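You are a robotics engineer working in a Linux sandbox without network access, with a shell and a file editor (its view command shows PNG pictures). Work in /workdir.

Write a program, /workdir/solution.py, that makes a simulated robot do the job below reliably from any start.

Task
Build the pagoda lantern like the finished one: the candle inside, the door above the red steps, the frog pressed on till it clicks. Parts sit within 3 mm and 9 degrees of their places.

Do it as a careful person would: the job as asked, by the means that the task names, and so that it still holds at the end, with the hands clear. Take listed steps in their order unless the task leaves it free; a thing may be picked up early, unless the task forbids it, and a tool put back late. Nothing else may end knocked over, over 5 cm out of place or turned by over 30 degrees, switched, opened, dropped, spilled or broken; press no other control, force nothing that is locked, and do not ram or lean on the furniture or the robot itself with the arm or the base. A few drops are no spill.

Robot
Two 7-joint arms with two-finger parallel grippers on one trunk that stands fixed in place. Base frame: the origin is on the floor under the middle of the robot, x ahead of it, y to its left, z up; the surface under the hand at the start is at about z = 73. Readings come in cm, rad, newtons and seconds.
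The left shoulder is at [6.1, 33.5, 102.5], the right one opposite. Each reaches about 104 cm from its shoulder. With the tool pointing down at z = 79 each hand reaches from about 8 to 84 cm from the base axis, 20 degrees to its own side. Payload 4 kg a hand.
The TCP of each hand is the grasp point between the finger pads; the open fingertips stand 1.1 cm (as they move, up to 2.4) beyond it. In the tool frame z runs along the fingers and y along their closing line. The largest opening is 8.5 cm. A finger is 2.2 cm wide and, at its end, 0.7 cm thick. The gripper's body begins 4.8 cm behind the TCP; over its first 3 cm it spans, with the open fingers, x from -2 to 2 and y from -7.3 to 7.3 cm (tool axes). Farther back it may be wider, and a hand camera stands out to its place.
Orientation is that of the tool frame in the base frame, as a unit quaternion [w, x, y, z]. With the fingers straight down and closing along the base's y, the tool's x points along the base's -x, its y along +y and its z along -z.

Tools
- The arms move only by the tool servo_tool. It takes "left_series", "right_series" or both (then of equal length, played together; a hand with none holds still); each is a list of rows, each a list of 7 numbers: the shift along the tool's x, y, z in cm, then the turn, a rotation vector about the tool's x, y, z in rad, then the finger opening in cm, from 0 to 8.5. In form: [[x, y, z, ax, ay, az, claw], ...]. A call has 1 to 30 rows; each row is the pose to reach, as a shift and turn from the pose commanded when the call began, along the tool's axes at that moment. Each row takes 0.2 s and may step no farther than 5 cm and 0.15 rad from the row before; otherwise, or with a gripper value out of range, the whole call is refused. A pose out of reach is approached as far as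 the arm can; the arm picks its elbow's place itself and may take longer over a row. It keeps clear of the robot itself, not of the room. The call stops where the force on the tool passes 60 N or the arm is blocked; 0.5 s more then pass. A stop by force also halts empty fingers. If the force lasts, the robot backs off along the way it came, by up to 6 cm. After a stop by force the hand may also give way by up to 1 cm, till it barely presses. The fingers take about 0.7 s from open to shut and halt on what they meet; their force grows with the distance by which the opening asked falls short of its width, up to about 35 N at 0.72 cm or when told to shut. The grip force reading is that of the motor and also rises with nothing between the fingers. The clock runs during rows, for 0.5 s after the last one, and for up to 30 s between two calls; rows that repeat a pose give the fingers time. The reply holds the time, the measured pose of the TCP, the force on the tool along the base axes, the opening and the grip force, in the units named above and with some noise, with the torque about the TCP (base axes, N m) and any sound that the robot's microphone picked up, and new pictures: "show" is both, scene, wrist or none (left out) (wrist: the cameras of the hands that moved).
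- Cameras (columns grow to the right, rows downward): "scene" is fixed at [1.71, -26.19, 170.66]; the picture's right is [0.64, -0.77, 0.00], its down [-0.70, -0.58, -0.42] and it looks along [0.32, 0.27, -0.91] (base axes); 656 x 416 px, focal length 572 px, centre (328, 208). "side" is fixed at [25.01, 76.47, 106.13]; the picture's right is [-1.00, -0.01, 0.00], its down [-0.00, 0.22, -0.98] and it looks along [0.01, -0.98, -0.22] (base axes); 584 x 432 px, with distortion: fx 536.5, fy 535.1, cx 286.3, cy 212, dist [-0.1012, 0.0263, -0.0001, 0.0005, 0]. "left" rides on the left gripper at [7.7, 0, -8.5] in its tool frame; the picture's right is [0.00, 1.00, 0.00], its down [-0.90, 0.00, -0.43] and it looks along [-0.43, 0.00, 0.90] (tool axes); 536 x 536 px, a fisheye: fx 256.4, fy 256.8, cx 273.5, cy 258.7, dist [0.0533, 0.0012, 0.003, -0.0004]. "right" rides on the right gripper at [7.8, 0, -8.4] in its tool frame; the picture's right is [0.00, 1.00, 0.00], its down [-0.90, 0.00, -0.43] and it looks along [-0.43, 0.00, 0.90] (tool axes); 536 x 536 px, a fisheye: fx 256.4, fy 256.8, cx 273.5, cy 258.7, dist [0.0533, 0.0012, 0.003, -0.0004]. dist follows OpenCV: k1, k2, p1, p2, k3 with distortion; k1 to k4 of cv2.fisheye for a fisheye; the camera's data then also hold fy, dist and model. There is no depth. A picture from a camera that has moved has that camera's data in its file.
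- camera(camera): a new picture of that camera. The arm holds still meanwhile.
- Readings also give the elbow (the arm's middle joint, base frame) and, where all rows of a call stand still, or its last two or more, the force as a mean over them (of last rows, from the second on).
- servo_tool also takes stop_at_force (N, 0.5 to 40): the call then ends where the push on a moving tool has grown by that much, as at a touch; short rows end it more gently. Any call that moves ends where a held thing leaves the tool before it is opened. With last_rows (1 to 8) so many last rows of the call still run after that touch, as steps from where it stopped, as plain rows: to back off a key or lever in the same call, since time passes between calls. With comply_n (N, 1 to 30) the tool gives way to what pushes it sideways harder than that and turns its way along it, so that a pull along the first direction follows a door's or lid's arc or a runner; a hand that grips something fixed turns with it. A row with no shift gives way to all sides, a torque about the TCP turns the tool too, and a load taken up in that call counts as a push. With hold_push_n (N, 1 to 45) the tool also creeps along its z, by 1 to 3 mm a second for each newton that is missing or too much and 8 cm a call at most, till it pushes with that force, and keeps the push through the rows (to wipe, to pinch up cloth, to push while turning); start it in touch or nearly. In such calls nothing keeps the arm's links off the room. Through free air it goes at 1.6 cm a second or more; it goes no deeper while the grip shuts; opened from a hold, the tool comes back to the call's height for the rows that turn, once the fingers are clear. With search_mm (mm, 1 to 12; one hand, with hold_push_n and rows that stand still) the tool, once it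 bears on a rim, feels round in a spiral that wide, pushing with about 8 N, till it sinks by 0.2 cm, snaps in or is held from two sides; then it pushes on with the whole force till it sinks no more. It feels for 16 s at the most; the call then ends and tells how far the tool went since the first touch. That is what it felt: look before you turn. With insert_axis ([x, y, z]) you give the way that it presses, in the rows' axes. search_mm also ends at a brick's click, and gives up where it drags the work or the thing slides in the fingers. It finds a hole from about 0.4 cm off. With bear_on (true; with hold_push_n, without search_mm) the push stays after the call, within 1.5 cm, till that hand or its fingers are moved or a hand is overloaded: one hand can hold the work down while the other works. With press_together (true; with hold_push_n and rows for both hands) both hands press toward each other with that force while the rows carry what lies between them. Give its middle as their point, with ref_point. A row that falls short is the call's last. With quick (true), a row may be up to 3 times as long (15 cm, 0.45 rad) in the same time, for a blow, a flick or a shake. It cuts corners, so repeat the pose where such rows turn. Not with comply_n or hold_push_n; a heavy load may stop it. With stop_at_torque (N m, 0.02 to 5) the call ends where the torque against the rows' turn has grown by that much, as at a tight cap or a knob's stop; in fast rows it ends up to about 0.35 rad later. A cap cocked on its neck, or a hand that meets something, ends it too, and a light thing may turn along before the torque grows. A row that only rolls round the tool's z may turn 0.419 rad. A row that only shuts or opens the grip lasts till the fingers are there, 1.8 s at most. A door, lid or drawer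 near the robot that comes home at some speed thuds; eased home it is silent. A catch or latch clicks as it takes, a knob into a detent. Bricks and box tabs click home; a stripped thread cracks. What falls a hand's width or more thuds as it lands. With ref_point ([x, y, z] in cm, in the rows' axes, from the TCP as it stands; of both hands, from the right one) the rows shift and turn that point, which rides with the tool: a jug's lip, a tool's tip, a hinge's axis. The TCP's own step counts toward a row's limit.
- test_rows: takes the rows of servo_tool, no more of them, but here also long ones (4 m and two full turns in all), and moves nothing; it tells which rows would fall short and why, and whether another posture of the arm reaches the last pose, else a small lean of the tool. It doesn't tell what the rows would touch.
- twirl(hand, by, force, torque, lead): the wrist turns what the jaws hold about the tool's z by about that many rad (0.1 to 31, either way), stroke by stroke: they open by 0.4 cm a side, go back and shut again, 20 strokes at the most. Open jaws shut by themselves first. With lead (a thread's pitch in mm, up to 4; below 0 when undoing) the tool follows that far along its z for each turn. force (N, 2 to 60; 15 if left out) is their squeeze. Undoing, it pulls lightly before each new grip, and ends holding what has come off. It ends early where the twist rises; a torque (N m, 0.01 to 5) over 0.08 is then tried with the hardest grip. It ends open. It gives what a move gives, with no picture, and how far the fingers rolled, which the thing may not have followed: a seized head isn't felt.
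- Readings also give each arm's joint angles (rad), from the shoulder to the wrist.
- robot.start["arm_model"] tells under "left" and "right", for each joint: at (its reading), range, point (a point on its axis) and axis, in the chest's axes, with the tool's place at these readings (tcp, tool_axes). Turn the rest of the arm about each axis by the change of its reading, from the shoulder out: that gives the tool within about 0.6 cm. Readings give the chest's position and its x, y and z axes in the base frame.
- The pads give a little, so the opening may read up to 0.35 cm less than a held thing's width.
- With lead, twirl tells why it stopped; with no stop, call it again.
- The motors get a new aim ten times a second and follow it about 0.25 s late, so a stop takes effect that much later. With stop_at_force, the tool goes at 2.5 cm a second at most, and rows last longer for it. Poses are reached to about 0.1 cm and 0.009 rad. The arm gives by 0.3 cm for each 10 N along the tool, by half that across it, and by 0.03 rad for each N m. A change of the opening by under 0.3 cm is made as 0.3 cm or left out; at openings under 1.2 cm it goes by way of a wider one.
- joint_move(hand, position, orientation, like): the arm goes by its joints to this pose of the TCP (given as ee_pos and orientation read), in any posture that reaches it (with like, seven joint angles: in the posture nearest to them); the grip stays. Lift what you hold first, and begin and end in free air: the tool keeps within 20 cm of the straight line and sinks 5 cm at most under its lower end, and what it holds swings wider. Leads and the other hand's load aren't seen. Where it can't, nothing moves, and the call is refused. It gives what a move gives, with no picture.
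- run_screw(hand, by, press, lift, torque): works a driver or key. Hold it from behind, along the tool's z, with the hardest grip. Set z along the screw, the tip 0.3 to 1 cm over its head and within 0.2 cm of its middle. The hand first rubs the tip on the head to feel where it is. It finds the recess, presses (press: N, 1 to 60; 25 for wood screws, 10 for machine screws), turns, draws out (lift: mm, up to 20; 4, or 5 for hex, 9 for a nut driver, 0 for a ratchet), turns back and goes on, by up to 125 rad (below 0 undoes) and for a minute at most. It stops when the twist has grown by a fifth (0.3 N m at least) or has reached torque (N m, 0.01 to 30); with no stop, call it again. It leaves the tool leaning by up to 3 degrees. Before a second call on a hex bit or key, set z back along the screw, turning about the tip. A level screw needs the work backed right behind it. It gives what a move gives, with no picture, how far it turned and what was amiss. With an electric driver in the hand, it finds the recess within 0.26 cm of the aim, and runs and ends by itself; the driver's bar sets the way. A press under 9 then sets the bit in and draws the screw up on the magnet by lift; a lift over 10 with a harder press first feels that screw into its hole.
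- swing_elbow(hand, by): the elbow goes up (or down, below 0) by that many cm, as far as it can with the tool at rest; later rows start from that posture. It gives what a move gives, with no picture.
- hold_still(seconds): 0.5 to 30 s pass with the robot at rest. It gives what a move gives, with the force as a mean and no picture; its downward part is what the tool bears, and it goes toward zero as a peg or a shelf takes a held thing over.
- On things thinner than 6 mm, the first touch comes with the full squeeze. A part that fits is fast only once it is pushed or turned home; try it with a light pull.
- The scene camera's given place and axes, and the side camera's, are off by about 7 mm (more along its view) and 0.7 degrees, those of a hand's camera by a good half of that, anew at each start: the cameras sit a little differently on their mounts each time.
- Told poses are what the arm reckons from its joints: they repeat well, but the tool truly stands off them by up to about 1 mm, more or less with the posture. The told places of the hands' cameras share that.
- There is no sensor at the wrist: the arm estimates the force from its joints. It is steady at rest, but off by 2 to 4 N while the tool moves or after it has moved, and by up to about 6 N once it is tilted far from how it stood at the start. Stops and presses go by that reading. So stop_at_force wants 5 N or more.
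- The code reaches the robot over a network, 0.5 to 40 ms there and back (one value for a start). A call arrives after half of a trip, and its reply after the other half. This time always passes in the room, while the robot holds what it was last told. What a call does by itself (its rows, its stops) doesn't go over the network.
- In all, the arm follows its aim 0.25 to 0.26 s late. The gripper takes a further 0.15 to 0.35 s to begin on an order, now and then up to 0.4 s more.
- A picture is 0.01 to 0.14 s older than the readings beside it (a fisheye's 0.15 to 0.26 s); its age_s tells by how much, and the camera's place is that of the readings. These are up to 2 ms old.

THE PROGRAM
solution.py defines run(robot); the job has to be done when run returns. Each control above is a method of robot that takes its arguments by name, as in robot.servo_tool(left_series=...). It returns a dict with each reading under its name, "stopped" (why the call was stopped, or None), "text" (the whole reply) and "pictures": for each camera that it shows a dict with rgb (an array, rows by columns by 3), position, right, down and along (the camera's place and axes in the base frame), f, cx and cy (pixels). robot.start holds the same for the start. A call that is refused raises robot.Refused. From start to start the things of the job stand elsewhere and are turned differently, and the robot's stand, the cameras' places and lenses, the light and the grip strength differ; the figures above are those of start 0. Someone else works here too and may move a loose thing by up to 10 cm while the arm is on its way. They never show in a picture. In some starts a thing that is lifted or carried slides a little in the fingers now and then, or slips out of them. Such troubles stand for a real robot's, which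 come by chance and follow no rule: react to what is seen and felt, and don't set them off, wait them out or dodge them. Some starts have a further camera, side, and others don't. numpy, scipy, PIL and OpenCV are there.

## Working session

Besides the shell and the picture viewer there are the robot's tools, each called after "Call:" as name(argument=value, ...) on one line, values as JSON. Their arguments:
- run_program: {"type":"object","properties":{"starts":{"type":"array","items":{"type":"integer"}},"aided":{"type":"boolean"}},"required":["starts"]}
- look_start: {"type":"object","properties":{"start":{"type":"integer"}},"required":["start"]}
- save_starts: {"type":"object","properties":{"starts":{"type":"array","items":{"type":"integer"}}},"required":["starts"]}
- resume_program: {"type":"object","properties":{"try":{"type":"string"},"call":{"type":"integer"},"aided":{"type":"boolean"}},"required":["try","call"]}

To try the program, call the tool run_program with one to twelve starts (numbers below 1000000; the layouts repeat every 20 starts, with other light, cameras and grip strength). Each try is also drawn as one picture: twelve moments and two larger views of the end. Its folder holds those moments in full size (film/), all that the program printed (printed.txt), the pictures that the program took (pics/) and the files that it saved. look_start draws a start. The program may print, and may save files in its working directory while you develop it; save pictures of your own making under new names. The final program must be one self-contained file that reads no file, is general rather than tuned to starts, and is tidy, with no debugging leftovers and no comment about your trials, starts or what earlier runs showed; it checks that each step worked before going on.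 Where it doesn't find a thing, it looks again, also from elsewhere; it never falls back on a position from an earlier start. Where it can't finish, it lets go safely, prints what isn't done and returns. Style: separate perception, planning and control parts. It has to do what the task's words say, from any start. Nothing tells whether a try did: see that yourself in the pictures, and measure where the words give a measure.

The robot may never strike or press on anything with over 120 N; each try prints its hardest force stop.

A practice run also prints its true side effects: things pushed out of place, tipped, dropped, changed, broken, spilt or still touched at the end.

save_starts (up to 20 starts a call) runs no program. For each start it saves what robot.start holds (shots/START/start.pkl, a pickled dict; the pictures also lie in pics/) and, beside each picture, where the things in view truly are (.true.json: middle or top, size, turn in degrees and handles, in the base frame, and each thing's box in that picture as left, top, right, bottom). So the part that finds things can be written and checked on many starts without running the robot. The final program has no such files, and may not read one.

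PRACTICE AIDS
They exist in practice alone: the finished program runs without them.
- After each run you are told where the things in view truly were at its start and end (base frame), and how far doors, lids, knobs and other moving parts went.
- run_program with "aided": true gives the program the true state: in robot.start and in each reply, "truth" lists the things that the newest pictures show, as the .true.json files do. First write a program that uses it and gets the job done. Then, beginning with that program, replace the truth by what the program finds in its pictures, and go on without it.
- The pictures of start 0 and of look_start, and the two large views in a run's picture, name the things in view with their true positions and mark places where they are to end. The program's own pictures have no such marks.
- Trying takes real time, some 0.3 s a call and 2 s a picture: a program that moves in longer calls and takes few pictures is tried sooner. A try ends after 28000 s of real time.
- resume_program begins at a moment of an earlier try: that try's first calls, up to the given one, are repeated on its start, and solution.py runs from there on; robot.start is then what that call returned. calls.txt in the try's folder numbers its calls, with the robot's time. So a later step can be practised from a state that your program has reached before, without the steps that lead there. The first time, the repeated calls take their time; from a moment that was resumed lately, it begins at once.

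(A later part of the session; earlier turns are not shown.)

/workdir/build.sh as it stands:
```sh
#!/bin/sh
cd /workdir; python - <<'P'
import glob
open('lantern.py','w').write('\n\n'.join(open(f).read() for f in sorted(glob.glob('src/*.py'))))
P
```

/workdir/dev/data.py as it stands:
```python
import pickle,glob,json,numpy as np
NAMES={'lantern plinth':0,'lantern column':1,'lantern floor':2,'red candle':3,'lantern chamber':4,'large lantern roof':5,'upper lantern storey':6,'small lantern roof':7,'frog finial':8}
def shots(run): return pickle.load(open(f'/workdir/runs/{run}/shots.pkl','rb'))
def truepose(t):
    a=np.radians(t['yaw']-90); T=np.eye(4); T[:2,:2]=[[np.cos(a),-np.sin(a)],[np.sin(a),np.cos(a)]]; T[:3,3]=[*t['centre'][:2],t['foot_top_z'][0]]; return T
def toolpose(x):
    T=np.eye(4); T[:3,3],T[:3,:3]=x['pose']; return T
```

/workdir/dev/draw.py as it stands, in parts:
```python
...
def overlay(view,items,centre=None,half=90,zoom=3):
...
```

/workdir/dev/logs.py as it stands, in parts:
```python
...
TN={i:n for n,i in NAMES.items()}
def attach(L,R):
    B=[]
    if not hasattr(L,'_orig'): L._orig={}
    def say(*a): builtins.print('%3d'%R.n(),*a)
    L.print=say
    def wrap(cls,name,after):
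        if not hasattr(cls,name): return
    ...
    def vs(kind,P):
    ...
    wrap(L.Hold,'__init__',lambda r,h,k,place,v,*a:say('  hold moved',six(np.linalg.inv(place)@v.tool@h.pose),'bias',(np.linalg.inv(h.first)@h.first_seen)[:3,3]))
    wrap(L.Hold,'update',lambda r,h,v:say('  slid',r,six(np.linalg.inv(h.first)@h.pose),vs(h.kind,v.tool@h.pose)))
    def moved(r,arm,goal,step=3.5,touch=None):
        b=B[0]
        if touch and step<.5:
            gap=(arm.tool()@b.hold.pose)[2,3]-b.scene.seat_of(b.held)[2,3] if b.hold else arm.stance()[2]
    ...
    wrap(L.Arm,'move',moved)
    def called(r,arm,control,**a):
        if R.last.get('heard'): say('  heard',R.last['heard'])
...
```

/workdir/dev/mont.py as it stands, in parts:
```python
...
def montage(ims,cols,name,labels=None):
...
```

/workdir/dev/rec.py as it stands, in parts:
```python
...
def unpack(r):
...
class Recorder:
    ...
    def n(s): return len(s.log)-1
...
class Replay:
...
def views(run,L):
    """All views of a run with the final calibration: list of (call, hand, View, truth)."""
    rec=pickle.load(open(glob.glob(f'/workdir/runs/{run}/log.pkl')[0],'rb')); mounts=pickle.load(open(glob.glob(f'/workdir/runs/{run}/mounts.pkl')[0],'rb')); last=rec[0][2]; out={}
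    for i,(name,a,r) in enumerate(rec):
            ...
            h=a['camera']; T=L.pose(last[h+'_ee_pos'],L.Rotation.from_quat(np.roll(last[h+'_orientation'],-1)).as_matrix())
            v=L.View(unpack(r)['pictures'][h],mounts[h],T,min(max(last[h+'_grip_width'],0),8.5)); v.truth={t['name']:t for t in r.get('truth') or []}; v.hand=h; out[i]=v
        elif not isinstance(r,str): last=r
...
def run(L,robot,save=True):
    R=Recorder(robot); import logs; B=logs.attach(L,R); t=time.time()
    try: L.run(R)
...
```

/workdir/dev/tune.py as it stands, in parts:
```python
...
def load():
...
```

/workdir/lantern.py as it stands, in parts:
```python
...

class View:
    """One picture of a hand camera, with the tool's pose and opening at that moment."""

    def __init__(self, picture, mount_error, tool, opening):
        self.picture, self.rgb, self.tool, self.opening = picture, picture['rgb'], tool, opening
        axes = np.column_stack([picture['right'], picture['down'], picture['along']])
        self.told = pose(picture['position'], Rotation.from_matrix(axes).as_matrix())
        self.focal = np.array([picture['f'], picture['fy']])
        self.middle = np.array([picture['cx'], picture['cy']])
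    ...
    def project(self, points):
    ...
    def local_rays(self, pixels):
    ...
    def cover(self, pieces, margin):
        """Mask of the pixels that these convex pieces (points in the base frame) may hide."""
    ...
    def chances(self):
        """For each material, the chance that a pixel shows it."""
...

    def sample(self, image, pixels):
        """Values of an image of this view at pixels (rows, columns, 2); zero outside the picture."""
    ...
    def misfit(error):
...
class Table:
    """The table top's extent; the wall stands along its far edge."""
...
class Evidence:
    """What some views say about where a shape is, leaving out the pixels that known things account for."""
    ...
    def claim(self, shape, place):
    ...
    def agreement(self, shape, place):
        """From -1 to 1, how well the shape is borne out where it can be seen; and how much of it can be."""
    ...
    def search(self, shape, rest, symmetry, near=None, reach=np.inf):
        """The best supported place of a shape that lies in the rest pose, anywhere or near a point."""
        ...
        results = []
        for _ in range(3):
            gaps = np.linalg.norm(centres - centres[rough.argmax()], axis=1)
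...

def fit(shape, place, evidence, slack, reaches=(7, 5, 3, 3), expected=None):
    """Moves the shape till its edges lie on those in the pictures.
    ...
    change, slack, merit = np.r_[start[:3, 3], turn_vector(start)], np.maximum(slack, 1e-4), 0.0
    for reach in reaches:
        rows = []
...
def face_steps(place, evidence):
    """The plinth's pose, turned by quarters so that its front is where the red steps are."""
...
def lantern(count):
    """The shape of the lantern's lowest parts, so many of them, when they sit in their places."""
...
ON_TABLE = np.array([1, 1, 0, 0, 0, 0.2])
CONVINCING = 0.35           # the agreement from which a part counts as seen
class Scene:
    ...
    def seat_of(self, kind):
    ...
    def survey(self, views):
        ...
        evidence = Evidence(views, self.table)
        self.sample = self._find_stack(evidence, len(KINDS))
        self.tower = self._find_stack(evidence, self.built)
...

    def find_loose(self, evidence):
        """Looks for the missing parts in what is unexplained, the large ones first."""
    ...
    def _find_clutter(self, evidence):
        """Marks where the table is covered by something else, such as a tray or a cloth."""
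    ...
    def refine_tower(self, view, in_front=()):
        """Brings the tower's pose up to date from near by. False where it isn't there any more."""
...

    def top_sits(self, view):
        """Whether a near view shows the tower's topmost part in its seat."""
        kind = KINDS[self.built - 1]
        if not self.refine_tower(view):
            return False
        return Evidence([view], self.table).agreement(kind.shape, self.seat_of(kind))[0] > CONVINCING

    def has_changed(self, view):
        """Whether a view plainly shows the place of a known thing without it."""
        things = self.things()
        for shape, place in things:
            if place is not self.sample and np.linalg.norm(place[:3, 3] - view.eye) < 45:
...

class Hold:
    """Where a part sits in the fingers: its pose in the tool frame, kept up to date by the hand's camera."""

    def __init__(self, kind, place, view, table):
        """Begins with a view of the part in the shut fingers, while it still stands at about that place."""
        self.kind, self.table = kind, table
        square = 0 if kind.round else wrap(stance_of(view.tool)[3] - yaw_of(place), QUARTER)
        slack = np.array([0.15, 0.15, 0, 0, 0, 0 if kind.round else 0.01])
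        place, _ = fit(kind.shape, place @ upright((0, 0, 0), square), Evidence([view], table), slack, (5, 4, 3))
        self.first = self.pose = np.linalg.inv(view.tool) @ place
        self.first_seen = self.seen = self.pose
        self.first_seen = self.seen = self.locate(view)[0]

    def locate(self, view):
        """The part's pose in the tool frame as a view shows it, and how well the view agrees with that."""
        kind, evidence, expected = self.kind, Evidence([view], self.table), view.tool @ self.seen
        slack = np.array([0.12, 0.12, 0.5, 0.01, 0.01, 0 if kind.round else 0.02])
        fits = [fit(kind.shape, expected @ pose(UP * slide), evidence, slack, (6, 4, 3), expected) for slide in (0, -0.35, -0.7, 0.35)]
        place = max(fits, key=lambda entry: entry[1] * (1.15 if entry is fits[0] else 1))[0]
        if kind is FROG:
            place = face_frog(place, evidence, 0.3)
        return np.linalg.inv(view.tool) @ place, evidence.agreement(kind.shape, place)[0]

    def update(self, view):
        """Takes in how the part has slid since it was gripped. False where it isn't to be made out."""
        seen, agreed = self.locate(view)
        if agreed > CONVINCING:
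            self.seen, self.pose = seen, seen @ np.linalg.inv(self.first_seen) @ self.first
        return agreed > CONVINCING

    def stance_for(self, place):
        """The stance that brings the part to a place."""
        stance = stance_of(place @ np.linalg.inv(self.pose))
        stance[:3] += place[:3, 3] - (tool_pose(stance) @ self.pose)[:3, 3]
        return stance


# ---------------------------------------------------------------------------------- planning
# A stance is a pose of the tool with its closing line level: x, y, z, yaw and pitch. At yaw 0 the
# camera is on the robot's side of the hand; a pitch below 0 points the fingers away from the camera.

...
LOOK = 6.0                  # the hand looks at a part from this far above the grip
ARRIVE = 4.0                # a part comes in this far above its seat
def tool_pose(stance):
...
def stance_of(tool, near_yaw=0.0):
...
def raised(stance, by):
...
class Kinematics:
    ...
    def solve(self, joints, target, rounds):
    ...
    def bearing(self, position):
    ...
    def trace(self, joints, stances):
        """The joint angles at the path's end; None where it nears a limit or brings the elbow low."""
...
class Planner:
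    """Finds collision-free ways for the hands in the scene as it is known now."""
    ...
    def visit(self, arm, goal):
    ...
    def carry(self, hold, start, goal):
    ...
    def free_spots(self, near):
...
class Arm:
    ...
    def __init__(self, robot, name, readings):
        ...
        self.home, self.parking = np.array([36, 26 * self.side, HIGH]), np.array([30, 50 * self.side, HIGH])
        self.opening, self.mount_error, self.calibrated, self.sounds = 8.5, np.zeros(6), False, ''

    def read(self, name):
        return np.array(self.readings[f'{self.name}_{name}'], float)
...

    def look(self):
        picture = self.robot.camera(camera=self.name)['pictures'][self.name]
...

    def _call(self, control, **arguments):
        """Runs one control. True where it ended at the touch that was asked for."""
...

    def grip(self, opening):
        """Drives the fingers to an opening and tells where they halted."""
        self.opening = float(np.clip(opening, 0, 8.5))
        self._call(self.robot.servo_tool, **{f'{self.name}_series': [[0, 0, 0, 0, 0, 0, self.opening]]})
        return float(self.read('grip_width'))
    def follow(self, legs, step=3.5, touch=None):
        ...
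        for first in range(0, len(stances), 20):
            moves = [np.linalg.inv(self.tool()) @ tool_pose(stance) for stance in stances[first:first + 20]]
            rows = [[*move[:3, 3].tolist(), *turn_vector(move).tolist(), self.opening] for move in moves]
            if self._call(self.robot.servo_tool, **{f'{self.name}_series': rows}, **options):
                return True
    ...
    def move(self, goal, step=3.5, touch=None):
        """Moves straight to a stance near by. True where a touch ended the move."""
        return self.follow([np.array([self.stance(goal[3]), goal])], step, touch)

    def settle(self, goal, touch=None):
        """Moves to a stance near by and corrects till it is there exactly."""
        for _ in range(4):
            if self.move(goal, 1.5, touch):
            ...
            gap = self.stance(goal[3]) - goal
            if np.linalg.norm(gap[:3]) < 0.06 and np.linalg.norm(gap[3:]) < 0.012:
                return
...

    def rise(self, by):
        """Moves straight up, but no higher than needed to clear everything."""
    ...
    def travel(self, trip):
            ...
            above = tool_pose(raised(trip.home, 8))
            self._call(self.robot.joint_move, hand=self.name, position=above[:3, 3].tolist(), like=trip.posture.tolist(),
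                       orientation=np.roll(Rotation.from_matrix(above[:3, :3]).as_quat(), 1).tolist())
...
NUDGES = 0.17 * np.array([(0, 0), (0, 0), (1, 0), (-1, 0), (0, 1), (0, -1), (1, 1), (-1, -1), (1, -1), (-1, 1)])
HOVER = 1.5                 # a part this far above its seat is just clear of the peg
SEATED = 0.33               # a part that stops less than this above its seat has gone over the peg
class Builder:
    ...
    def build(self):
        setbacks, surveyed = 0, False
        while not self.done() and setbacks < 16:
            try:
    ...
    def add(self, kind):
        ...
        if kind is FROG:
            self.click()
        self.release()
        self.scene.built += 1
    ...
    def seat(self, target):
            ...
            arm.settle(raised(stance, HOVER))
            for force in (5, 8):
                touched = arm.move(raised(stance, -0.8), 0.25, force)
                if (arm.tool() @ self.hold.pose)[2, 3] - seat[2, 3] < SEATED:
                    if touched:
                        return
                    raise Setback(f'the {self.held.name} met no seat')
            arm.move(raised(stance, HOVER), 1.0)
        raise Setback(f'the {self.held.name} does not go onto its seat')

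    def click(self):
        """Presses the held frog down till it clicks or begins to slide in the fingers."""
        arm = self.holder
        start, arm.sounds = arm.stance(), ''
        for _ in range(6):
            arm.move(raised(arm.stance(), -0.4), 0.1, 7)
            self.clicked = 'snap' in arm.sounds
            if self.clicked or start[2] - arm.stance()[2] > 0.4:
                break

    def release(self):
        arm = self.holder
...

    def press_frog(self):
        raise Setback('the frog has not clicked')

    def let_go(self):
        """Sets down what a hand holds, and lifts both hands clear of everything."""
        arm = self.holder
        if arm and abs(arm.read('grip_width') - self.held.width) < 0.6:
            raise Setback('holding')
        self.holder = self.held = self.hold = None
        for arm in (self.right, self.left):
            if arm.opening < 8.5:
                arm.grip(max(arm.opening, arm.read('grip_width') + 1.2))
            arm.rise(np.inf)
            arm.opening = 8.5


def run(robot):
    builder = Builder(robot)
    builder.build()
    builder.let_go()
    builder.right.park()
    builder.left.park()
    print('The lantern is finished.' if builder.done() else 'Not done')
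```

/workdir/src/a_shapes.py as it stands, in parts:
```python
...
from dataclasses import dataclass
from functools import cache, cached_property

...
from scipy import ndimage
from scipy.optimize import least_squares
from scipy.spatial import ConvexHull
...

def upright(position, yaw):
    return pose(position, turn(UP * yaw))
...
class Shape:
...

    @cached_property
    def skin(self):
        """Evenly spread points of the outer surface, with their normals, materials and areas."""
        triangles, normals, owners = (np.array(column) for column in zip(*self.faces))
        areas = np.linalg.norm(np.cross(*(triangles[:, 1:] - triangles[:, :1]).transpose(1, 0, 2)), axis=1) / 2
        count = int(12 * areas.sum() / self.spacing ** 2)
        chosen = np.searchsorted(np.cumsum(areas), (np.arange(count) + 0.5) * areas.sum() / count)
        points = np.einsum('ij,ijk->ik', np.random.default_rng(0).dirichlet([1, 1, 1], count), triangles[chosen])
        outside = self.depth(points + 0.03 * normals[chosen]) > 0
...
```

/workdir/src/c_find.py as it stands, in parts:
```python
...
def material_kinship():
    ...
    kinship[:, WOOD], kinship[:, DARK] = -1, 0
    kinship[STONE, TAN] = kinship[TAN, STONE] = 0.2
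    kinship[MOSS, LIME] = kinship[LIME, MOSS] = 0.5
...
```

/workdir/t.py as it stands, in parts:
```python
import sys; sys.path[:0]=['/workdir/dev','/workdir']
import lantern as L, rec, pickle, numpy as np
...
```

```bash
cd /workdir; python - <<'P'
def sub(f,a,b):
    s=open(f).read(); assert a in s,(f,a[:60]); open(f,'w').write(s.replace(a,b))
def between(f,a,b,new):
    s=open(f).read(); i=s.index(a); j=s.index(b,i) if b else len(s); open(f,'w').write(s[:i]+new+s[j:])
between('src/c_find.py','def fit(shape, place','    for reach in reaches:','''def swayed(place, pivot, change):
    """A pose after three shifts and three turns in the axes of a pivot."""
    return pivot @ pose(change[:3], turn(change[3:])) @ np.linalg.inv(pivot) @ place


def fit(shape, place, evidence, slack, reaches=(7, 5, 3, 3), expected=None, pivot=None):
    """Moves the shape till its edges lie on those in the pictures. Returns the pose and how much plain edge fits.

    slack tells how far it may be from the expected pose: three shifts and three turns about its middle or a pivot.
    """
    expected = place if expected is None else expected
    pivot = pose(apply(expected, shape.centre)) if pivot is None else pivot
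    posed = partial(swayed, expected, pivot)
    start = np.linalg.inv(pivot) @ place @ np.linalg.inv(expected) @ pivot
    change, slack, merit = np.r_[start[:3, 3], turn_vector(start)], np.maximum(slack, 1e-4), 0.0
''')
sub('src/a_shapes.py','from functools import cache, cached_property','from functools import cache, cached_property, partial')
sub('src/b_camera.py','''    def sample(self, image, pixels):''','''    @cached_property
    def pattern(self):
        """The fine detail of the picture's brightness, redness and blueness, which hardly depends on the light."""
        red, green, blue = np.log(self.tint).transpose(2, 0, 1)
        shades = np.dstack([0.4 * green, red - green, blue - green]).astype(np.float32)
        return np.tanh(10 * (cv2.GaussianBlur(shades, (0, 0), 0.8) - cv2.GaussianBlur(shades, (0, 0), 5)))

    def sample(self, image, pixels):''')
between('src/d_world.py','class Hold:',None,'''class Hold:
    """Where a part sits in the fingers: its pose in the tool frame, kept up to date by the hand's camera.

    Parts with a rich pattern are followed by that, the others by their edges.
    """

    def __init__(self, kind, place, view, table):
        """Begins with a view of the part in the shut fingers, while it still stands at about that place."""
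        self.kind, self.table = kind, table
        square = 0 if kind.round else wrap(stance_of(view.tool)[3] - yaw_of(place), QUARTER)
        slack = np.array([0.15, 0.15, 0, 0, 0, 0 if kind.round else 0.01])
        place, _ = fit(kind.shape, place @ upright((0, 0, 0), square), Evidence([view], table), slack, (5, 4, 3))
        self.first = self.pose = self.seen = np.linalg.inv(view.tool) @ place
        if kind in (COLUMN, FLOOR, FROG):
            self.marks, self.pattern = self._marks(view, place)
            self.locate = self._follow_pattern
        else:
            self.locate = self._follow_edges
        self.first_seen = self.seen = np.linalg.inv(view.tool) @ self.locate(view)[0]

    def _marks(self, view, place):
        """Points of the part's visible surface, in its own frame, and the pattern on them."""
        inside = view.cover([apply(place, points) for _, points in self.kind.shape.pieces], 0) & view.clear
        pixels = view.pixels()[::2, ::2][ndimage.binary_erosion(inside, iterations=5)[::2, ::2]]
        eye, rays = apply(np.linalg.inv(place), view.eye), view.local_rays(pixels) @ view.axes.T @ place[:3, :3]
        lengths = self.kind.shape.cast(eye, rays)[0]
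        met = np.isfinite(lengths)
        return eye + rays[met] * lengths[met, None], view.sample(view.pattern, pixels[None, met])[0]

    def _follow_pattern(self, view):
        posed = partial(swayed, view.tool @ self.first, upright(view.tool[:3, 3], stance_of(view.tool)[3]))

        def likeness(change):
            pattern = view.sample(view.pattern, view.project(apply(posed(change), self.marks))[None])[0]
            return (pattern * self.pattern).sum() / np.sqrt((pattern ** 2).sum() * (self.pattern ** 2).sum() + 1e-9)

        turns = np.arange(-0.24, 0.25, 0.08) if self.kind.round else (0,)
        tries = [np.array([x, 0, z, 0, 0, yaw]) for x in np.arange(-0.3, 0.31, 0.1) for z in np.arange(-1.3, 0.81, 0.1) for yaw in turns]
        scale = np.array([0.1, 0.01, 0.1, 0.002, 0.02, 0.05 if self.kind.round else 0.005])
        best = minimize(lambda x: 0.002 * x[[1, 3, 4]] @ x[[1, 3, 4]] - likeness(x * scale), max(tries, key=likeness) / scale,
                        method='Powell', options={'xtol': 0.05, 'ftol': 1e-3}).x * scale
        return posed(best), likeness(best)

    def _follow_edges(self, view):
        shape, evidence, expected = self.kind.shape, Evidence([view], self.table), view.tool @ self.seen
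        pivot, slack = upright(view.tool[:3, 3], stance_of(view.tool)[3]), np.array([0.12, 0.03, 0.5, 0.003, 0.03, 0.005])
        fits = [fit(shape, shifted(expected, UP * slide), evidence, slack, (6, 4, 3), expected, pivot) for slide in (0, -0.35, -0.7, 0.35)]
        place = max(fits, key=lambda entry: entry[1] * (1.15 if entry is fits[0] else 1))[0]
        return place, evidence.agreement(shape, place)[0]

    def update(self, view):
        """Takes in how the part has slid since it was gripped. False where it isn't to be made out."""
        place, self.likeness = self.locate(view)
        if self.likeness > CONVINCING:
            self.seen = np.linalg.inv(view.tool) @ place
            self.pose = self.seen @ np.linalg.inv(self.first_seen) @ self.first
        return self.likeness > CONVINCING

    def stance_for(self, place):
        """The stance that brings the part to a place."""
        stance = stance_of(place @ np.linalg.inv(self.pose))
        stance[:3] += place[:3, 3] - (tool_pose(stance) @ self.pose)[:3, 3]
        return stance
''')
sub('src/a_shapes.py','import least_squares','import least_squares, minimize')
P
./build.sh; cat > dev/holdtest.py <<'P'
import sys; sys.path[:0]=['/workdir/dev','/workdir']
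import lantern as L, rec, pickle, numpy as np, re, time
from data import *
TN={i:n for n,i in NAMES.items()}
tab=L.Table(np.array([10.,-50]),np.array([85.,70]))
def six(P): return '%s %s'%(P[:3,3],np.degrees(L.turn_vector(P)).round(1))
for run in sys.argv[1:]:
    V=rec.views(run,L); print(run)
    for line in open(f'runs/{run}/printed.txt'):
        w=line.split()
        if len(w)<3: continue
        if w[1]=='plan': kind=[k for k in L.KINDS if ' '.join(w[2:]).startswith(k.name)][0]; name=TN[L.KINDS.index(kind)]
        if w[1]=='hold':
            v=V[int(w[0])]; T0=truepose(v.truth[name]); h=L.Hold(kind,T0,v,tab); t0=np.linalg.inv(v.tool)@T0; out='%-10s y %.2f'%(kind.name,h.first[1,3])
        if w[1]=='slid':
            v=V[int(w[0])]; t=time.time(); ok=h.update(v); F=L.upright(v.tool[:3,3],L.stance_of(v.tool)[3]); d=np.linalg.inv(F)@v.tool@h.pose@np.linalg.inv(v.tool@h.first)@F
            T=truepose(v.truth[name]); e=F[:3,:3].T@(T-v.tool@t0)[:3,3]
            print(out,w[0],'%.2f'%h.likeness,six(d),'true',e,round(np.degrees(L.wrap(L.yaw_of(T)-L.yaw_of(v.tool@t0)))),v.truth[name]['tilt'],'%.1fs'%(time.time()-t))
P
python dev/holdtest.py 010_start40 010_start47
```

```text
010_start40
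column     y 0.03 31 0.93 [ 0.06 -0.    0.  ] [ 0.  -0.1  0.2] true [-0.02 -0.02 -0.02] 0 0 0.2s
column     y 0.03 34 0.93 [ 0.05  0.   -0.03] [-0.   0.5 -0.2] true [-0.06 -0.04 -0.03] 0 0 0.2s
floor      y 0.04 56 0.89 [-0.02 -0.02 -0.  ] [0.  0.2 0.5] true [-0.   -0.02 -0.08] 0 0 0.1s
floor      y 0.04 60 0.91 [-0.02 -0.01  0.  ] [0.  0.1 0.3] true [ 0.02  0.   -0.06] 0 1 0.1s
candle     y 0.01 76 1.00 [ 0.02  0.01 -0.03] [ 0.  -0.2 -0. ] true [ 0.02  0.04 -0.  ] 0 0 0.2s
candle     y 0.01 80 1.00 [ 0.02  0.03 -0.01] [ 0.  -0.3  0. ] true [-0.04  0.06 -0.06] 0 0 0.2s
chamber    y -0.02 100 0.94 [-0.03  0.02 -0.03] [-0.  0. -0.] true [ 0.05 -0.08 -0.05] 0 0 0.2s
chamber    y -0.02 104 0.94 [-0.01  0.01 -0.  ] [-0.  -0.  -0.1] true [ 0.04 -0.03 -0.01] 0 0 0.2s
large roof y 0.03 130 0.88 [ 0.01 -0.03  0.01] [-0.1  0.3 -0. ] true [ 0.02  0.03 -0.11] 0 0 0.2s
large roof y 0.03 135 0.88 [ 0.02 -0.04 -0.02] [-0.1  0.2 -0. ] true [-0.01  0.07 -0.13] 0 0 0.2s
storey     y -0.03 153 0.98 [ 0.01  0.01 -0.02] [ 0.  -0.3 -0. ] true [ 0.03  0.08 -0.02] 0 0 0.2s
storey     y -0.03 157 0.98 [-0.02  0.02 -0.07] [ 0.  -0.1 -0. ] true [0.02 0.1  0.04] 0 0 0.2s
small roof y 0.01 171 0.38 [ 0.01 -0.01 -0.02] [-0. -0.  0.] true [-0.   -0.03  0.  ] 0 0 0.2s
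small roof y 0.01 178 0.41 [ 0.   -0.01 -0.02] [-0.   0.1  0. ] true [ 0.02  0.03 -0.03] 0 0 0.2s
frog       y 0.04 196 0.93 [ 0.11 -0.01 -0.19] [0.  0.4 0.5] true [-0.03 -0.01  0.02] 0 0 0.2s
frog       y 0.04 199 0.94 [ 0.09 -0.02 -0.18] [0.  0.6 0.9] true [-0.07  0.02  0.01] 0 0 0.1s
010_start47
column     y 0.00 31 0.97 [-0.01  0.01 -0.  ] [-0.   0.  -0.2] true [ 0.03  0.03 -0.04] -1 1 0.1s
column     y 0.00 36 0.97 [-0.01  0.01 -0.  ] [-0.  -0.1 -0.1] true [-0.06  0.06 -0.02] -1 1 0.1s
floor      y 0.01 52 0.90 [ 0.   -0.03 -0.46] [ 0.1 -0.8  0.3] true [ 0.02  0.03 -0.47] 1 1 0.1s
floor      y 0.01 55 0.92 [-0.11 -0.01 -0.32] [ 0.   0.6 -0. ] true [-0.03  0.02 -0.42] 0 0 0.1s
candle     y -0.01 73 1.00 [-0.02 -0.01 -0.  ] [-0.   0.1 -0. ] true [-0.06  0.03  0.04] -1 0 0.1s
candle     y -0.01 76 1.00 [-0.05  0.01  0.01] [ 0.   0.4 -0. ] true [-0.05 -0.02  0.  ] 0 0 0.1s
chamber    y -0.04 97 0.94 [-0.02  0.03  0.04] [-0. -0.  0.] true [-0.05  0.01  0.05] 0 0 0.2s
chamber    y -0.04 103 0.96 [-0.02  0.01  0.04] [-0.  0.  0.] true [-0.07 -0.02  0.04] -1 0 0.2s
large roof y -0.07 121 0.89 [ 0.03  0.04 -0.02] [ 0.1  0.3 -0.1] true [-0.08  0.01 -0.07] 0 0 0.2s
large roof y -0.07 127 0.89 [0.02 0.07 0.02] [ 0.2  0.3 -0.1] true [-0.06 -0.   -0.  ] 0 0 0.2s
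storey     y -0.08 161 0.85 [ 0.01 -0.   -0.17] [-0.  -0.2  0. ] true [-0.09 -0.04 -0.26] 0 3 0.2s
storey     y -0.08 168 0.93 [ 0.02 -0.01 -0.17] [-0.  -0.4  0. ] true [-0.03 -0.04 -0.18] 0 3 0.1s
small roof y -0.01 187 0.47 [-0.02 -0.02  0.01] [-0.1  0.2  0. ] true [-0.03 -0.   -0.08] 0 0 0.2s
small roof y -0.01 191 0.47 [-0.   -0.01  0.02] [-0.   0.1 -0. ] true [0.01 0.1  0.  ] 0 0 0.2s
frog       y -0.03 215 0.53 [ 0.01  0.02 -0.02] [ 0.   0.4 -1.5] true [-0.09  0.06  0.02] 0 0 0.1s
frog       y -0.03 220 0.54 [ 0.08  0.01 -0.1 ] [ 0.   0.4 -0.4] true [-0.06  0.07  0.01] 0 0 0.2s
```

```bash
cd /workdir; cat > t2.py <<'P'
import sys; sys.path[:0]=['/workdir/dev','/workdir']
import lantern as L, rec, pickle, numpy as np
from data import *; from draw import overlay; from mont import montage
ims=[]
PAL=np.array([[110,70,40],[200,170,110],[255,255,255],[255,0,0],[230,230,120],[140,190,140],[0,150,110],[60,110,0],[150,255,0],[0,0,0],[255,160,0],[0,0,255]],np.uint8)
V=rec.views('010_start47',L)
for i in (158,161,168):
    v=V[i]; t=v.truth['upper lantern storey']; print(t['tilt'],t['centre'],t['foot_top_z']); ims.append(overlay(v,[(L.STOREY.shape,truepose(t))],half=100,zoom=2))
V=rec.views('010_start40',L)
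v=V[171]; P=truepose(v.truth['small lantern roof']); ims.append(overlay(v,[(L.SMALL_ROOF.shape,P)],half=130,zoom=1.5))
c=np.round(v.project(L.apply(P,L.SMALL_ROOF.shape.centre))).astype(int); import cv2
ims.append(cv2.resize(PAL[v.chances.argmax(0)][c[1]-130:c[1]+130,c[0]-130:c[0]+130],None,fx=1.5,fy=1.5,interpolation=0))
v=V[196]; ims.append(overlay(v,[(L.FROG.shape,truepose(v.truth['frog finial']))],half=66,zoom=3))
montage(ims,3,'pics/m.png')
P
python t2.py
```

```text
0 [63.2, 22.5, 75.0] [73.0, 77.1]
3 [56.3, -3.8, 97.1] [94.9, 99.2]
3 [56.4, -4.0, 94.8] [92.7, 97.0]
```

View /workdir/pics/m.png

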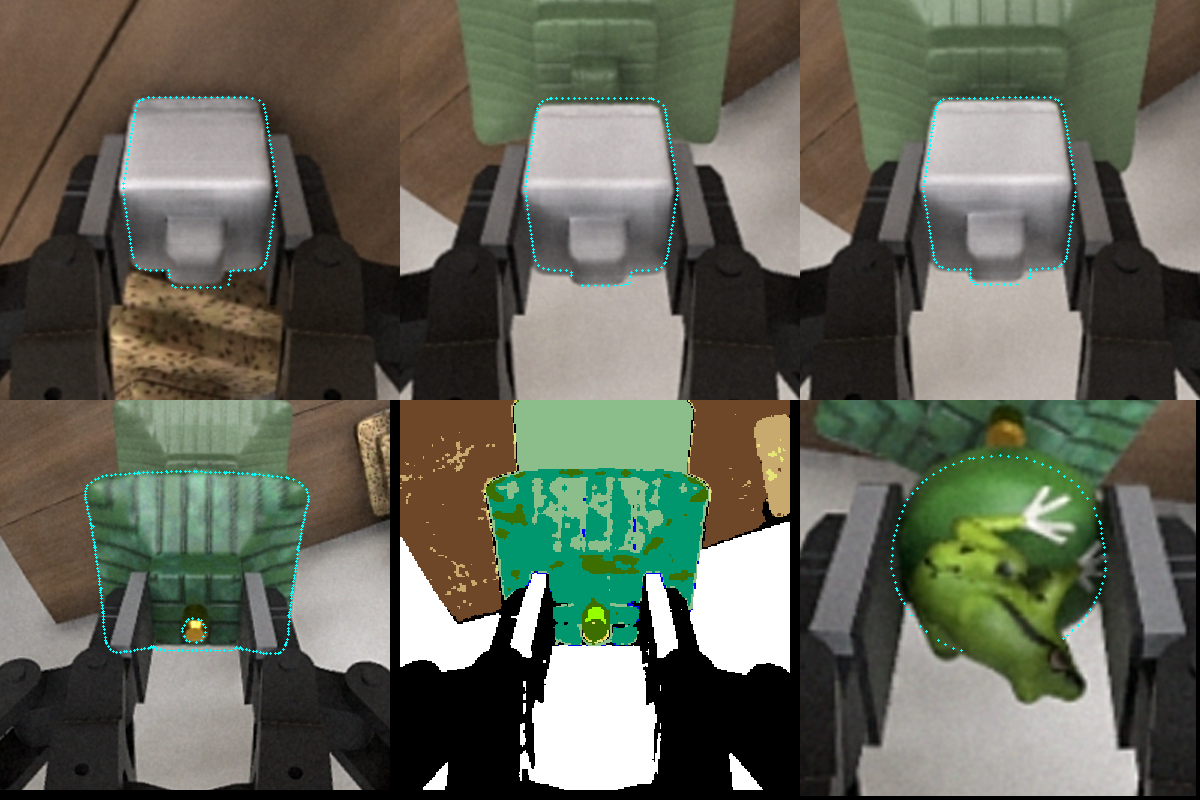

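```bash
cd /workdir; cat > dev/ed.py <<'P'
def sub(f,a,b):
    f='/workdir/src/'+f; s=open(f).read(); assert s.count(a)==1,(f,s.count(a),a[:60]); open(f,'w').write(s.replace(a,b))
def between(f,a,b,new):
    f='/workdir/src/'+f; s=open(f).read(); i=s.index(a); j=s.index(b,i) if b else len(s); open(f,'w').write(s[:i]+new+s[j:])
P
python - <<'P'
import sys; sys.path.insert(0,'/workdir/dev')
from ed import *
sub('c_find.py',"kinship[STONE, TAN] = kinship[TAN, STONE] = 0.2","kinship[STONE, TAN] = kinship[TAN, STONE] = kinship[JADE, SAGE] = kinship[JADE, MOSS] = 0.2")
sub('a_shapes.py','import least_squares, minimize','import least_squares')
between('d_world.py','        def likeness(change):','    def _follow_edges','''        def misfit(change):
            pattern = view.sample(view.pattern, view.project(apply(posed(change), self.marks))[None])[0]
            return unit(pattern.ravel()) - unit(self.pattern.ravel())

        turns = np.arange(-0.24, 0.25, 0.08) if self.kind.round else (0,)
        tries = [np.array([x, 0, z, 0, 0, yaw]) for x in np.arange(-0.3, 0.31, 0.1) for z in np.arange(-1.3, 0.81, 0.1) for yaw in turns]
        change = min(tries, key=lambda each: np.linalg.norm(misfit(each)))
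        slack = np.array([0.15, 0.03, 0.5, 0.003, 0.03, 0.1 if self.kind.round else 0.005])
        for _ in range(10):
            slopes = np.column_stack([(misfit(change + step) - misfit(change - step)) / (2 * step.sum())
                                      for step in np.diag([0.02] * 3 + [0.01] * 3)])
            change -= np.linalg.solve(500 * slopes.T @ slopes + np.diag(slack ** -2), 500 * slopes.T @ misfit(change) + change / slack ** 2)
        return posed(change), 1 - misfit(change) @ misfit(change) / 2

''')
P
./build.sh; python dev/holdtest.py 010_start40 010_start47 | grep -E "column|floor|frog|small"
```

```text
column     y 0.03 31 0.94 [ 0.06 -0.01  0.  ] [-0.  -0.   0.1] true [-0.02 -0.02 -0.02] 0 0 0.1s
column     y 0.03 34 0.94 [0.02 0.01 0.02] [-0. -0.  0.] true [-0.06 -0.04 -0.03] 0 0 0.1s
floor      y 0.04 56 0.90 [ 0.   -0.05 -0.02] [-0.   0.2  0.1] true [-0.   -0.02 -0.08] 0 0 0.1s
floor      y 0.04 60 0.91 [-0.02 -0.02 -0.  ] [-0.   0.1  0.1] true [ 0.02  0.   -0.06] 0 1 0.1s
small roof y 0.01 171 0.62 [ 0.01 -0.01 -0.02] [-0. -0.  0.] true [-0.   -0.03  0.  ] 0 0 0.2s
small roof y 0.01 178 0.64 [ 0.   -0.01 -0.02] [-0.   0.1  0. ] true [ 0.02  0.03 -0.03] 0 0 0.2s
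frog       y 0.04 196 0.94 [ 0.02 -0.02 -0.08] [0.  0.2 0.1] true [-0.03 -0.01  0.02] 0 0 0.2s
frog       y 0.04 199 0.95 [ 0.   -0.04 -0.08] [0.  0.3 0.1] true [-0.07  0.02  0.01] 0 0 0.2s
column     y 0.00 31 0.97 [-0.02  0.02  0.01] [-0. -0. -0.] true [ 0.03  0.03 -0.04] -1 1 0.1s
column     y 0.00 36 0.97 [-0.01  0.01  0.  ] [ 0.  -0.2  0. ] true [-0.06  0.06 -0.02] -1 1 0.1s
floor      y 0.01 52 0.93 [-0.06 -0.06 -0.4 ] [ 0.1 -0.2 -0.1] true [ 0.02  0.03 -0.47] 1 1 0.2s
floor      y 0.01 55 0.93 [-0.04 -0.01 -0.38] [ 0.  -0.2 -0.1] true [-0.03  0.02 -0.42] 0 0 0.1s
small roof y -0.01 187 0.67 [-0.02 -0.02  0.01] [-0.1  0.2  0. ] true [-0.03 -0.   -0.08] 0 0 0.2s
small roof y -0.01 191 0.67 [-0.   -0.01  0.02] [-0.   0.1 -0. ] true [0.01 0.1  0.  ] 0 0 0.2s
frog       y -0.03 215 0.56 [-0.03  0.07  0.03] [0.  1.2 0.2] true [-0.09  0.06  0.02] 0 0 0.2s
frog       y -0.03 220 0.56 [-0.04  0.05  0.06] [0.  1.  1.3] true [-0.06  0.07  0.01] 0 0 0.2s
```

```bash
cd /workdir; cat > t.py <<'P'
import sys; sys.path[:0]=['/workdir/dev','/workdir']
import lantern as L, rec, pickle, numpy as np
np.set_printoptions(precision=3,suppress=True,linewidth=200)
V=rec.views('010_start47',L); log=pickle.load(open('runs/010_start47/log.pkl','rb'))
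st=rec.unpack(log[0][2]); h='right'
T=L.pose(st[h+'_ee_pos'],L.Rotation.from_quat(np.roll(st[h+'_orientation'],-1)).as_matrix()); v=L.View(st['pictures'][h],np.zeros(6),T,8.5); M0=np.linalg.inv(T)@v.told; print(M0)
D=[]
for i,v in V.items():
    if v.hand==h:
        d=np.linalg.inv(v.tool)@v.told@np.linalg.inv(M0); D.append(np.r_[d[:3,3],L.turn_vector(d)])
D=np.array(D); print(D.mean(0),D.std(0),abs(D).max(0)); print(D[8:24]); print(log[97][2].keys(), log[97][2]['text'][:300])
P
python t.py
```

```text
[[ 0.002 -0.902 -0.431  7.65 ]
 [ 1.     0.001  0.001 -0.04 ]
 [-0.001 -0.431  0.902 -8.44 ]
 [ 0.     0.     0.     1.   ]]
[-0.002  0.033  0.007  0.     0.001  0.001] [0.024 0.033 0.014 0.001 0.001 0.001] [0.09  0.11  0.044 0.002 0.002 0.002]
[[ 0.024  0.107  0.016  0.002 -0.     0.001]
 [ 0.018  0.004  0.005  0.001  0.001  0.   ]
 [-0.038  0.037  0.002 -0.001  0.002  0.001]
 [-0.019  0.012  0.001  0.001  0.002  0.   ]
 [ 0.001  0.034 -0.01   0.001  0.002  0.001]
 [-0.011  0.031 -0.001 -0.    -0.001  0.   ]
 [ 0.019  0.022  0.007 -0.     0.     0.   ]
 [ 0.008  0.048  0.01   0.    -0.001  0.001]
 [-0.005  0.072  0.032  0.001  0.     0.001]
 [ 0.022  0.016  0.026  0.    -0.     0.001]
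 [ 0.009  0.063  0.007  0.001  0.     0.001]
 [ 0.003  0.05  -0.001 -0.001  0.001  0.002]
 [-0.025  0.053  0.028  0.001  0.002  0.   ]
 [-0.031  0.036  0.004 -0.    -0.    -0.   ]
 [-0.01   0.015  0.004  0.    -0.     0.001]
 [ 0.008  0.066  0.013  0.001  0.     0.   ]]
dict_keys(['stopped', 'text', 'taken', 'truth', 'pictures']) taken
```

```bash
cd /workdir; python - <<'P'
import sys; sys.path.insert(0,'/workdir/dev')
from ed import *
sub('b_camera.py','''class View:
''','''def camera_pose(picture):
    return squared(pose(picture['position'], np.column_stack([picture['right'], picture['down'], picture['along']])))


class View:
''')
sub('b_camera.py','''        axes = np.column_stack([picture['right'], picture['down'], picture['along']])
        self.told = pose(picture['position'], Rotation.from_matrix(axes).as_matrix())
''','''        self.told = camera_pose(picture)
''')
sub('a_shapes.py','''def upright(position, yaw):''','''def squared(matrix):
    """The nearest proper pose."""
    return pose(matrix[:3, 3], Rotation.from_matrix(matrix[:3, :3]).as_matrix())


def upright(position, yaw):''')
between('f_control.py',"        self.opening, self.mount_error, self.calibrated","    def read(",'''        self.aim, self.opening = self.tool(), 8.5       # what the arm was last told
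        self.mounts, self.mount_error, self.calibrated = [], np.zeros(6), False
        self.sounds = ''

''')
between('f_control.py',"    def look(self):","    def _call(",'''    def push(self):
        return self.read('ft_force')[2]

    def look(self):
        picture = self.robot.camera(camera=self.name)['pictures'][self.name]
        self.mounts.append(np.linalg.inv(self.tool()) @ camera_pose(picture))
        tool = camera_pose(picture) @ np.linalg.inv(squared(np.mean(self.mounts, axis=0)))
        return View(picture, self.mount_error, tool, float(np.clip(self.read('grip_width'), 0, 8.5)))

''')
between('f_control.py',"    def _call(","    def grip(",'''    def _call(self, control, aim, **arguments):
        """Runs one control that should end at the pose aim. True where it ended at the touch that was asked for."""
        try:
            reply = control(**arguments)
        except self.robot.Refused as refusal:
            raise Setback(f'the {self.name} arm refused: {refusal}') from refusal
        self.readings.update(reply)
        self.sounds += str(reply.get('heard', ''))
        tool = self.tool()
        if reply['stopped']:
            self.aim = tool
        elif self.push() > 5:
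            self.aim = aim
        else:
            self.aim = squared(0.65 * aim + 0.35 * tool) if np.linalg.norm((aim - tool)[:3, 3]) < 0.5 else tool
        if reply['stopped'] and 'as was asked' not in reply['stopped']:
            raise Setback(reply['stopped'])
        return bool(reply['stopped'])

''')
sub('f_control.py',"self._call(self.robot.servo_tool, **{f'{self.name}_series': [[0,","self._call(self.robot.servo_tool, self.aim, **{f'{self.name}_series': [[0,")
sub('f_control.py',"np.linalg.inv(self.tool()) @ tool_pose(stance) for","np.linalg.inv(self.aim) @ tool_pose(stance) for")
sub('f_control.py',"self._call(self.robot.servo_tool, **{f'{self.name}_series': rows}","self._call(self.robot.servo_tool, self.aim @ moves[-1], **{f'{self.name}_series': rows}")
sub('f_control.py',"np.array([self.stance(goal[3]), goal])","np.array([stance_of(self.aim, goal[3]), goal])")
sub('f_control.py',"self._call(self.robot.joint_move, hand","self._call(self.robot.joint_move, above, hand")
sub('f_control.py',"for _ in range(4):","for _ in range(3):")
sub('f_control.py',"< 0.06 and np.linalg.norm(gap[3:]) < 0.012","< 0.08 and np.linalg.norm(gap[3:]) < 0.015")
sub('f_control.py','''    def rise(self, by):''','''    def press(self, force, give):
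        """Bears down in small steps till something snaps, the force is reached or the hand sinks by more than give.

        Eases off again, and tells whether there was a snap.
        """
        start, self.sounds = self.stance(), ''
        for depth in np.arange(0.25, 6, 0.25):
            self.move(raised(start, -depth), 0.125)
            if 'snap' in self.sounds or self.push() > force or start[2] - self.stance()[2] > give:
                break
        self.move(self.stance(), 0.5)
        return 'snap' in self.sounds

    def rise(self, by):''')

between('g_task.py',"            for force in (5, 8):","    def release(self):",'''            for force in (5, 8):
                touched = arm.move(raised(stance, -0.8), 0.25, force)
                gap = (arm.tool() @ self.hold.pose)[2, 3] - seat[2, 3]
                if not touched:
                    raise Setback(f'the {self.held.name} met no seat')
                if gap < SEATED / 2:
                    break
            if gap < SEATED:
                return
            arm.move(raised(stance, HOVER), 1.0)
        raise Setback(f'the {self.held.name} does not go onto its seat')

    def set_down(self, place):
        """Lowers the held part onto the table at about that place and lets it go."""
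        stance = self.hold.stance_for(place)
        self.holder.move(raised(stance, -1.5), 0.5, 6)
        self.scene.loose[self.held] = shifted(place, (1 - UP) * (self.holder.tool() @ self.hold.pose - place)[:3, 3])
        self.release()

''')
sub('g_task.py',"            self.click()\n","            self.clicked = transfer.arm.press(45, 0.45)\n")
between('g_task.py',"    def press_frog(self):","def run(robot):",'''    def press_frog(self):
        """Presses on the frog's back with the shut fingertips, where it didn't click while it was held."""
        planner, seat = Planner(self.scene), self.scene.seat_of(FROG)
        for arm in (self.right, self.left):
            for yaw in yaw_of(seat) + np.array([QUARTER, -QUARTER]):
                stance = np.array([*apply(seat, FROG_BACK) + UP * fingertip(0), yaw, 0])
                if trip := planner.visit(arm, raised(stance, LOOK)):
                    self.use(arm)
                    arm.opening = 8.5
                    arm.travel(trip)
                    if not self.scene.refine_tower(arm.look()):
                        raise Setback('the tower is no longer in its place')
                    stance[:3] = apply(self.scene.seat_of(FROG), FROG_BACK) + UP * fingertip(0)
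                    arm.grip(0)
                    arm.settle(raised(stance, 1.5))
                    self.clicked = arm.move(raised(stance, -1.2), 0.25, 6) and arm.press(50, 0.6)
                    arm.rise(LOOK)
                    if not self.clicked:
                        raise Setback('the frog has not clicked')
                    arm.grip(8.5)
                    return self.check_top(arm)
        raise Setback('no hand reaches the frog')

    def put_aside(self):
        """Sets the held part down on a free spot, allowing for its hanging lower in the fingers than is known."""
        arm, planner = self.holder, Planner(self.scene, self.held)
        arm.rise(3)
        start, place = arm.stance(), arm.tool() @ self.hold.pose
        hanging = np.linalg.inv(arm.tool()) @ shifted(place, -3 * UP)
        for _, spot in planner.free_spots(start):
            swing = arm.model.bearing(spot) - arm.model.bearing(start)
            target = upright(spot, yaw_of(place) + swing)
            goal = stance_of(target @ np.linalg.inv(self.hold.pose), start[3] + swing)
            legs = planner.carry(hanging, start, raised(goal, ARRIVE + 1))
            if legs and planner.opening_for(goal) and arm.model.trace(arm.joints(), np.vstack([*legs, goal])) is not None:
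                arm.follow(legs, 2.5)
                return self.set_down(target)
        self.set_down(upright([*place[:2, 3], TABLE], yaw_of(place)))

    def let_go(self):
        """Sets down what a hand holds, and lifts both hands clear of everything."""
        if self.holder and self.holder.read('grip_width') > self.held.width - 0.6:
            self.put_aside()
        self.holder = self.held = self.hold = None
        for arm in (self.right, self.left):
            if 0 < arm.opening < arm.read('grip_width') - 0.2:
                arm.grip(arm.read('grip_width') + 1.2)
            arm.rise(np.inf)
            arm.opening = 8.5


''')
sub('g_task.py',"HOVER = 1.5 ","FROG_BACK = np.array([0.0, 0.0, 3.1])\nHOVER = 1.5 ")
between('d_world.py',"        self.sample = self._find_stack(evidence, len(KINDS))","    def find_loose",'''        self.sample = self._find_stack(evidence, len(KINDS), self.sample)
        for count in range(self.built, 0, -1):
            if (tower := self._find_stack(evidence, count, self.tower)) is not None:
                self.built = count
                break
        self.tower, self.loose = tower, {}
        self.find_loose(evidence)
        self._find_clutter(evidence)

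    def _find_stack(self, evidence, count, before):
        """Finds a stack of so many parts, where it stood before or anywhere."""
        shape, top = lantern(count), KINDS[count - 1]
        for near in ([] if before is None else [before[:3, 3]]) + [None]:
            place, _ = fit(shape, evidence.search(shape, np.eye(4), QUARTER, near, 5)[1], evidence, ON_TABLE, (4, 3))
            place = face_steps(place, evidence)
            if min(evidence.agreement(shape, place)[0], evidence.agreement(top.shape, shifted(place, UP * top.level))[0]) > CONVINCING:
                evidence.claim(shape, place)
                return place
        return None

''')
between('d_world.py',"    def top_sits(","    def has_changed",'''    def top_sits(self, view):
        """Whether a near view shows the tower's topmost part in its seat."""
        if not self.refine_tower(view):
            return False
        kind, evidence = KINDS[self.built - 1], Evidence([view], self.table)
        seat = self.seat_of(kind)
        place, _ = fit(kind.shape, seat, evidence, np.array([0.2, 0.2, 0.2, 0.03, 0.03, 0 if kind.round else 0.03]))
        self.off, self.agreed = np.linalg.inv(seat) @ place, evidence.agreement(kind.shape, place)[0]
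        return self.agreed > CONVINCING

''')
P
python - <<'P'
s=open('/workdir/dev/logs.py').read()
s=s.replace("def called(r,arm,control,**a):","def called(r,arm,control,aim,**a):").replace("if touch and step<.5:","if step<.4:")
s=s.replace("say('  slid',r,","say('  slid',r,'%.2f'%h.likeness,")
s=s.replace("    def moved(","    wrap(L.Scene,'top_sits',lambda r,s,v:say('  top',r,'%.2f'%getattr(s,'agreed',0),six(getattr(s,'off',np.eye(4))),vs(L.KINDS[s.built-1],s.seat_of(L.KINDS[s.built-1]))))\n    def moved(")
open('/workdir/dev/logs.py','w').write(s)
s=open('/workdir/dev/rec.py').read()
s=s.replace("last=rec[0][2]; out={}","last=rec[0][2]; out={}; M={'left':[],'right':[]}")
s=s.replace("            v=L.View(unpack","            C=L.camera_pose(r['pictures'][h]); M[h].append(np.linalg.inv(T)@C); T=C@np.linalg.inv(L.squared(np.mean(M[h],0)))\n            v=L.View(unpack")
open('/workdir/dev/rec.py','w').write(s)
P
sed -i 's/setbacks < 16/setbacks < 7/' src/g_task.py; ./build.sh; python dev/holdtest.py 010_start40 010_start47 | grep -E "column|floor|frog"
cat > dev/replay.py <<'P'
import sys; sys.path[:0]=['/workdir/dev','/workdir']
import lantern as L, rec
try: rec.run(L,rec.Replay(sys.argv[1],int(sys.argv[2]) if len(sys.argv)>2 else 1e9),save=False)
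except rec.End: pass
P
python dev/replay.py 010_start40 45 2>&1 | tail -12
```

```text
column     y 0.04 31 0.94 [-0. -0.  0.] [-0.  -0.1 -0. ] true [-0.09 -0.01 -0.02] 0 0 0.1s
column     y 0.04 34 0.94 [-0.01 -0.    0.01] [-0.  -0.1  0. ] true [-0.09 -0.05 -0.04] 0 0 0.1s
floor      y 0.01 56 0.90 [-0.01 -0.   -0.  ] [-0.   0.1  0. ] true [-0.01  0.02 -0.06] 0 0 0.1s
floor      y 0.01 60 0.91 [-0.01 -0.   -0.  ] [-0.   0.1  0. ] true [ 0.03  0.02 -0.06] 0 1 0.1s
frog       y -0.00 196 0.93 [ 0.03 -0.   -0.06] [ 0.   0.2 -0. ] true [-0.01  0.01  0.04] 0 0 0.2s
frog       y -0.00 199 0.94 [ 0.03 -0.   -0.06] [ 0.   0.2 -0.1] true [-0.04  0.06  0.03] 0 0 0.2s
column     y 0.02 31 0.97 [ 0.   -0.01 -0.  ] [ 0. -0.  0.] true [ 0.05  0.01 -0.05] -1 1 0.1s
column     y 0.02 36 0.97 [ 0. -0.  0.] [ 0. -0.  0.] true [-0.06  0.04 -0.02] -1 1 0.1s
floor      y -0.03 52 0.93 [-0.03 -0.01 -0.41] [ 0.  -0.2 -0.1] true [ 0.05  0.08 -0.48] 1 1 0.1s
floor      y -0.03 55 0.93 [-0.03 -0.   -0.41] [ 0.  -0.2 -0.1] true [-0.01  0.03 -0.45] 0 0 0.1s
frog       y -0.01 215 0.56 [-0.01  0.    0.02] [-0.   0.7  1.5] true [-0.08 -0.04  0.02] 0 0 0.2s
frog       y -0.01 220 0.56 [-0.02 -0.    0.03] [0.  0.9 1.6] true [-0.03 -0.01 -0.02] 0 0 0.2s
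 29   hold moved [-0.01  0.06 -0.  ] [ 0.  -0.  -0.4] bias [0. 0. 0.]
 31   slid True 0.93 [ 0. -0.  0.] [-0.  -0.1 -0. ] err [-0.05  0.05  0.02] 0 tilt 0
 31   tower True [ 48.39 -18.06] 69.2 err [ 0.09 -0.06  0.  ] 0 tilt 0
 34 Setback: the arm falls short of its aim
 43 Setback: the arm falls short of its aim
 46 Setback: the arm falls short of its aim
 49 Setback: the arm falls short of its aim
 52 Setback: the arm falls short of its aim
 55 Setback: the arm falls short of its aim
 58 Setback: the arm falls short of its aim
 61 Not done
calls 61 cpu 15 real 9
```

```bash
cd /workdir; python - <<'P'
s=open('/workdir/dev/logs.py').read()
s=s.replace("""    def say(*a): builtins.print('%3d'%R.n(),*a)
    L.print=say
""","""    F=open('log.txt','w') if save else None
    def say(*a): builtins.print('%3d'%R.n(),*a,file=F,flush=True)
    def loud(*a):
        say(*a)
        if save and 'is in place' not in a[0]: builtins.print(R.n(),a[0][:110])
    L.print=loud
""").replace("def attach(L,R):","def attach(L,R,save):")
open('/workdir/dev/logs.py','w').write(s)
s=open('/workdir/dev/rec.py').read()
s=s.replace("logs.attach(L,R)","logs.attach(L,R,save)")
open('/workdir/dev/rec.py','w').write(s)
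P
sed -i 's/printed.txt/log.txt/' dev/holdtest.py; cp runs/010_start40/printed.txt runs/010_start40/log.txt; cp runs/010_start47/printed.txt runs/010_start47/log.txt
```

```text
(no output)
```

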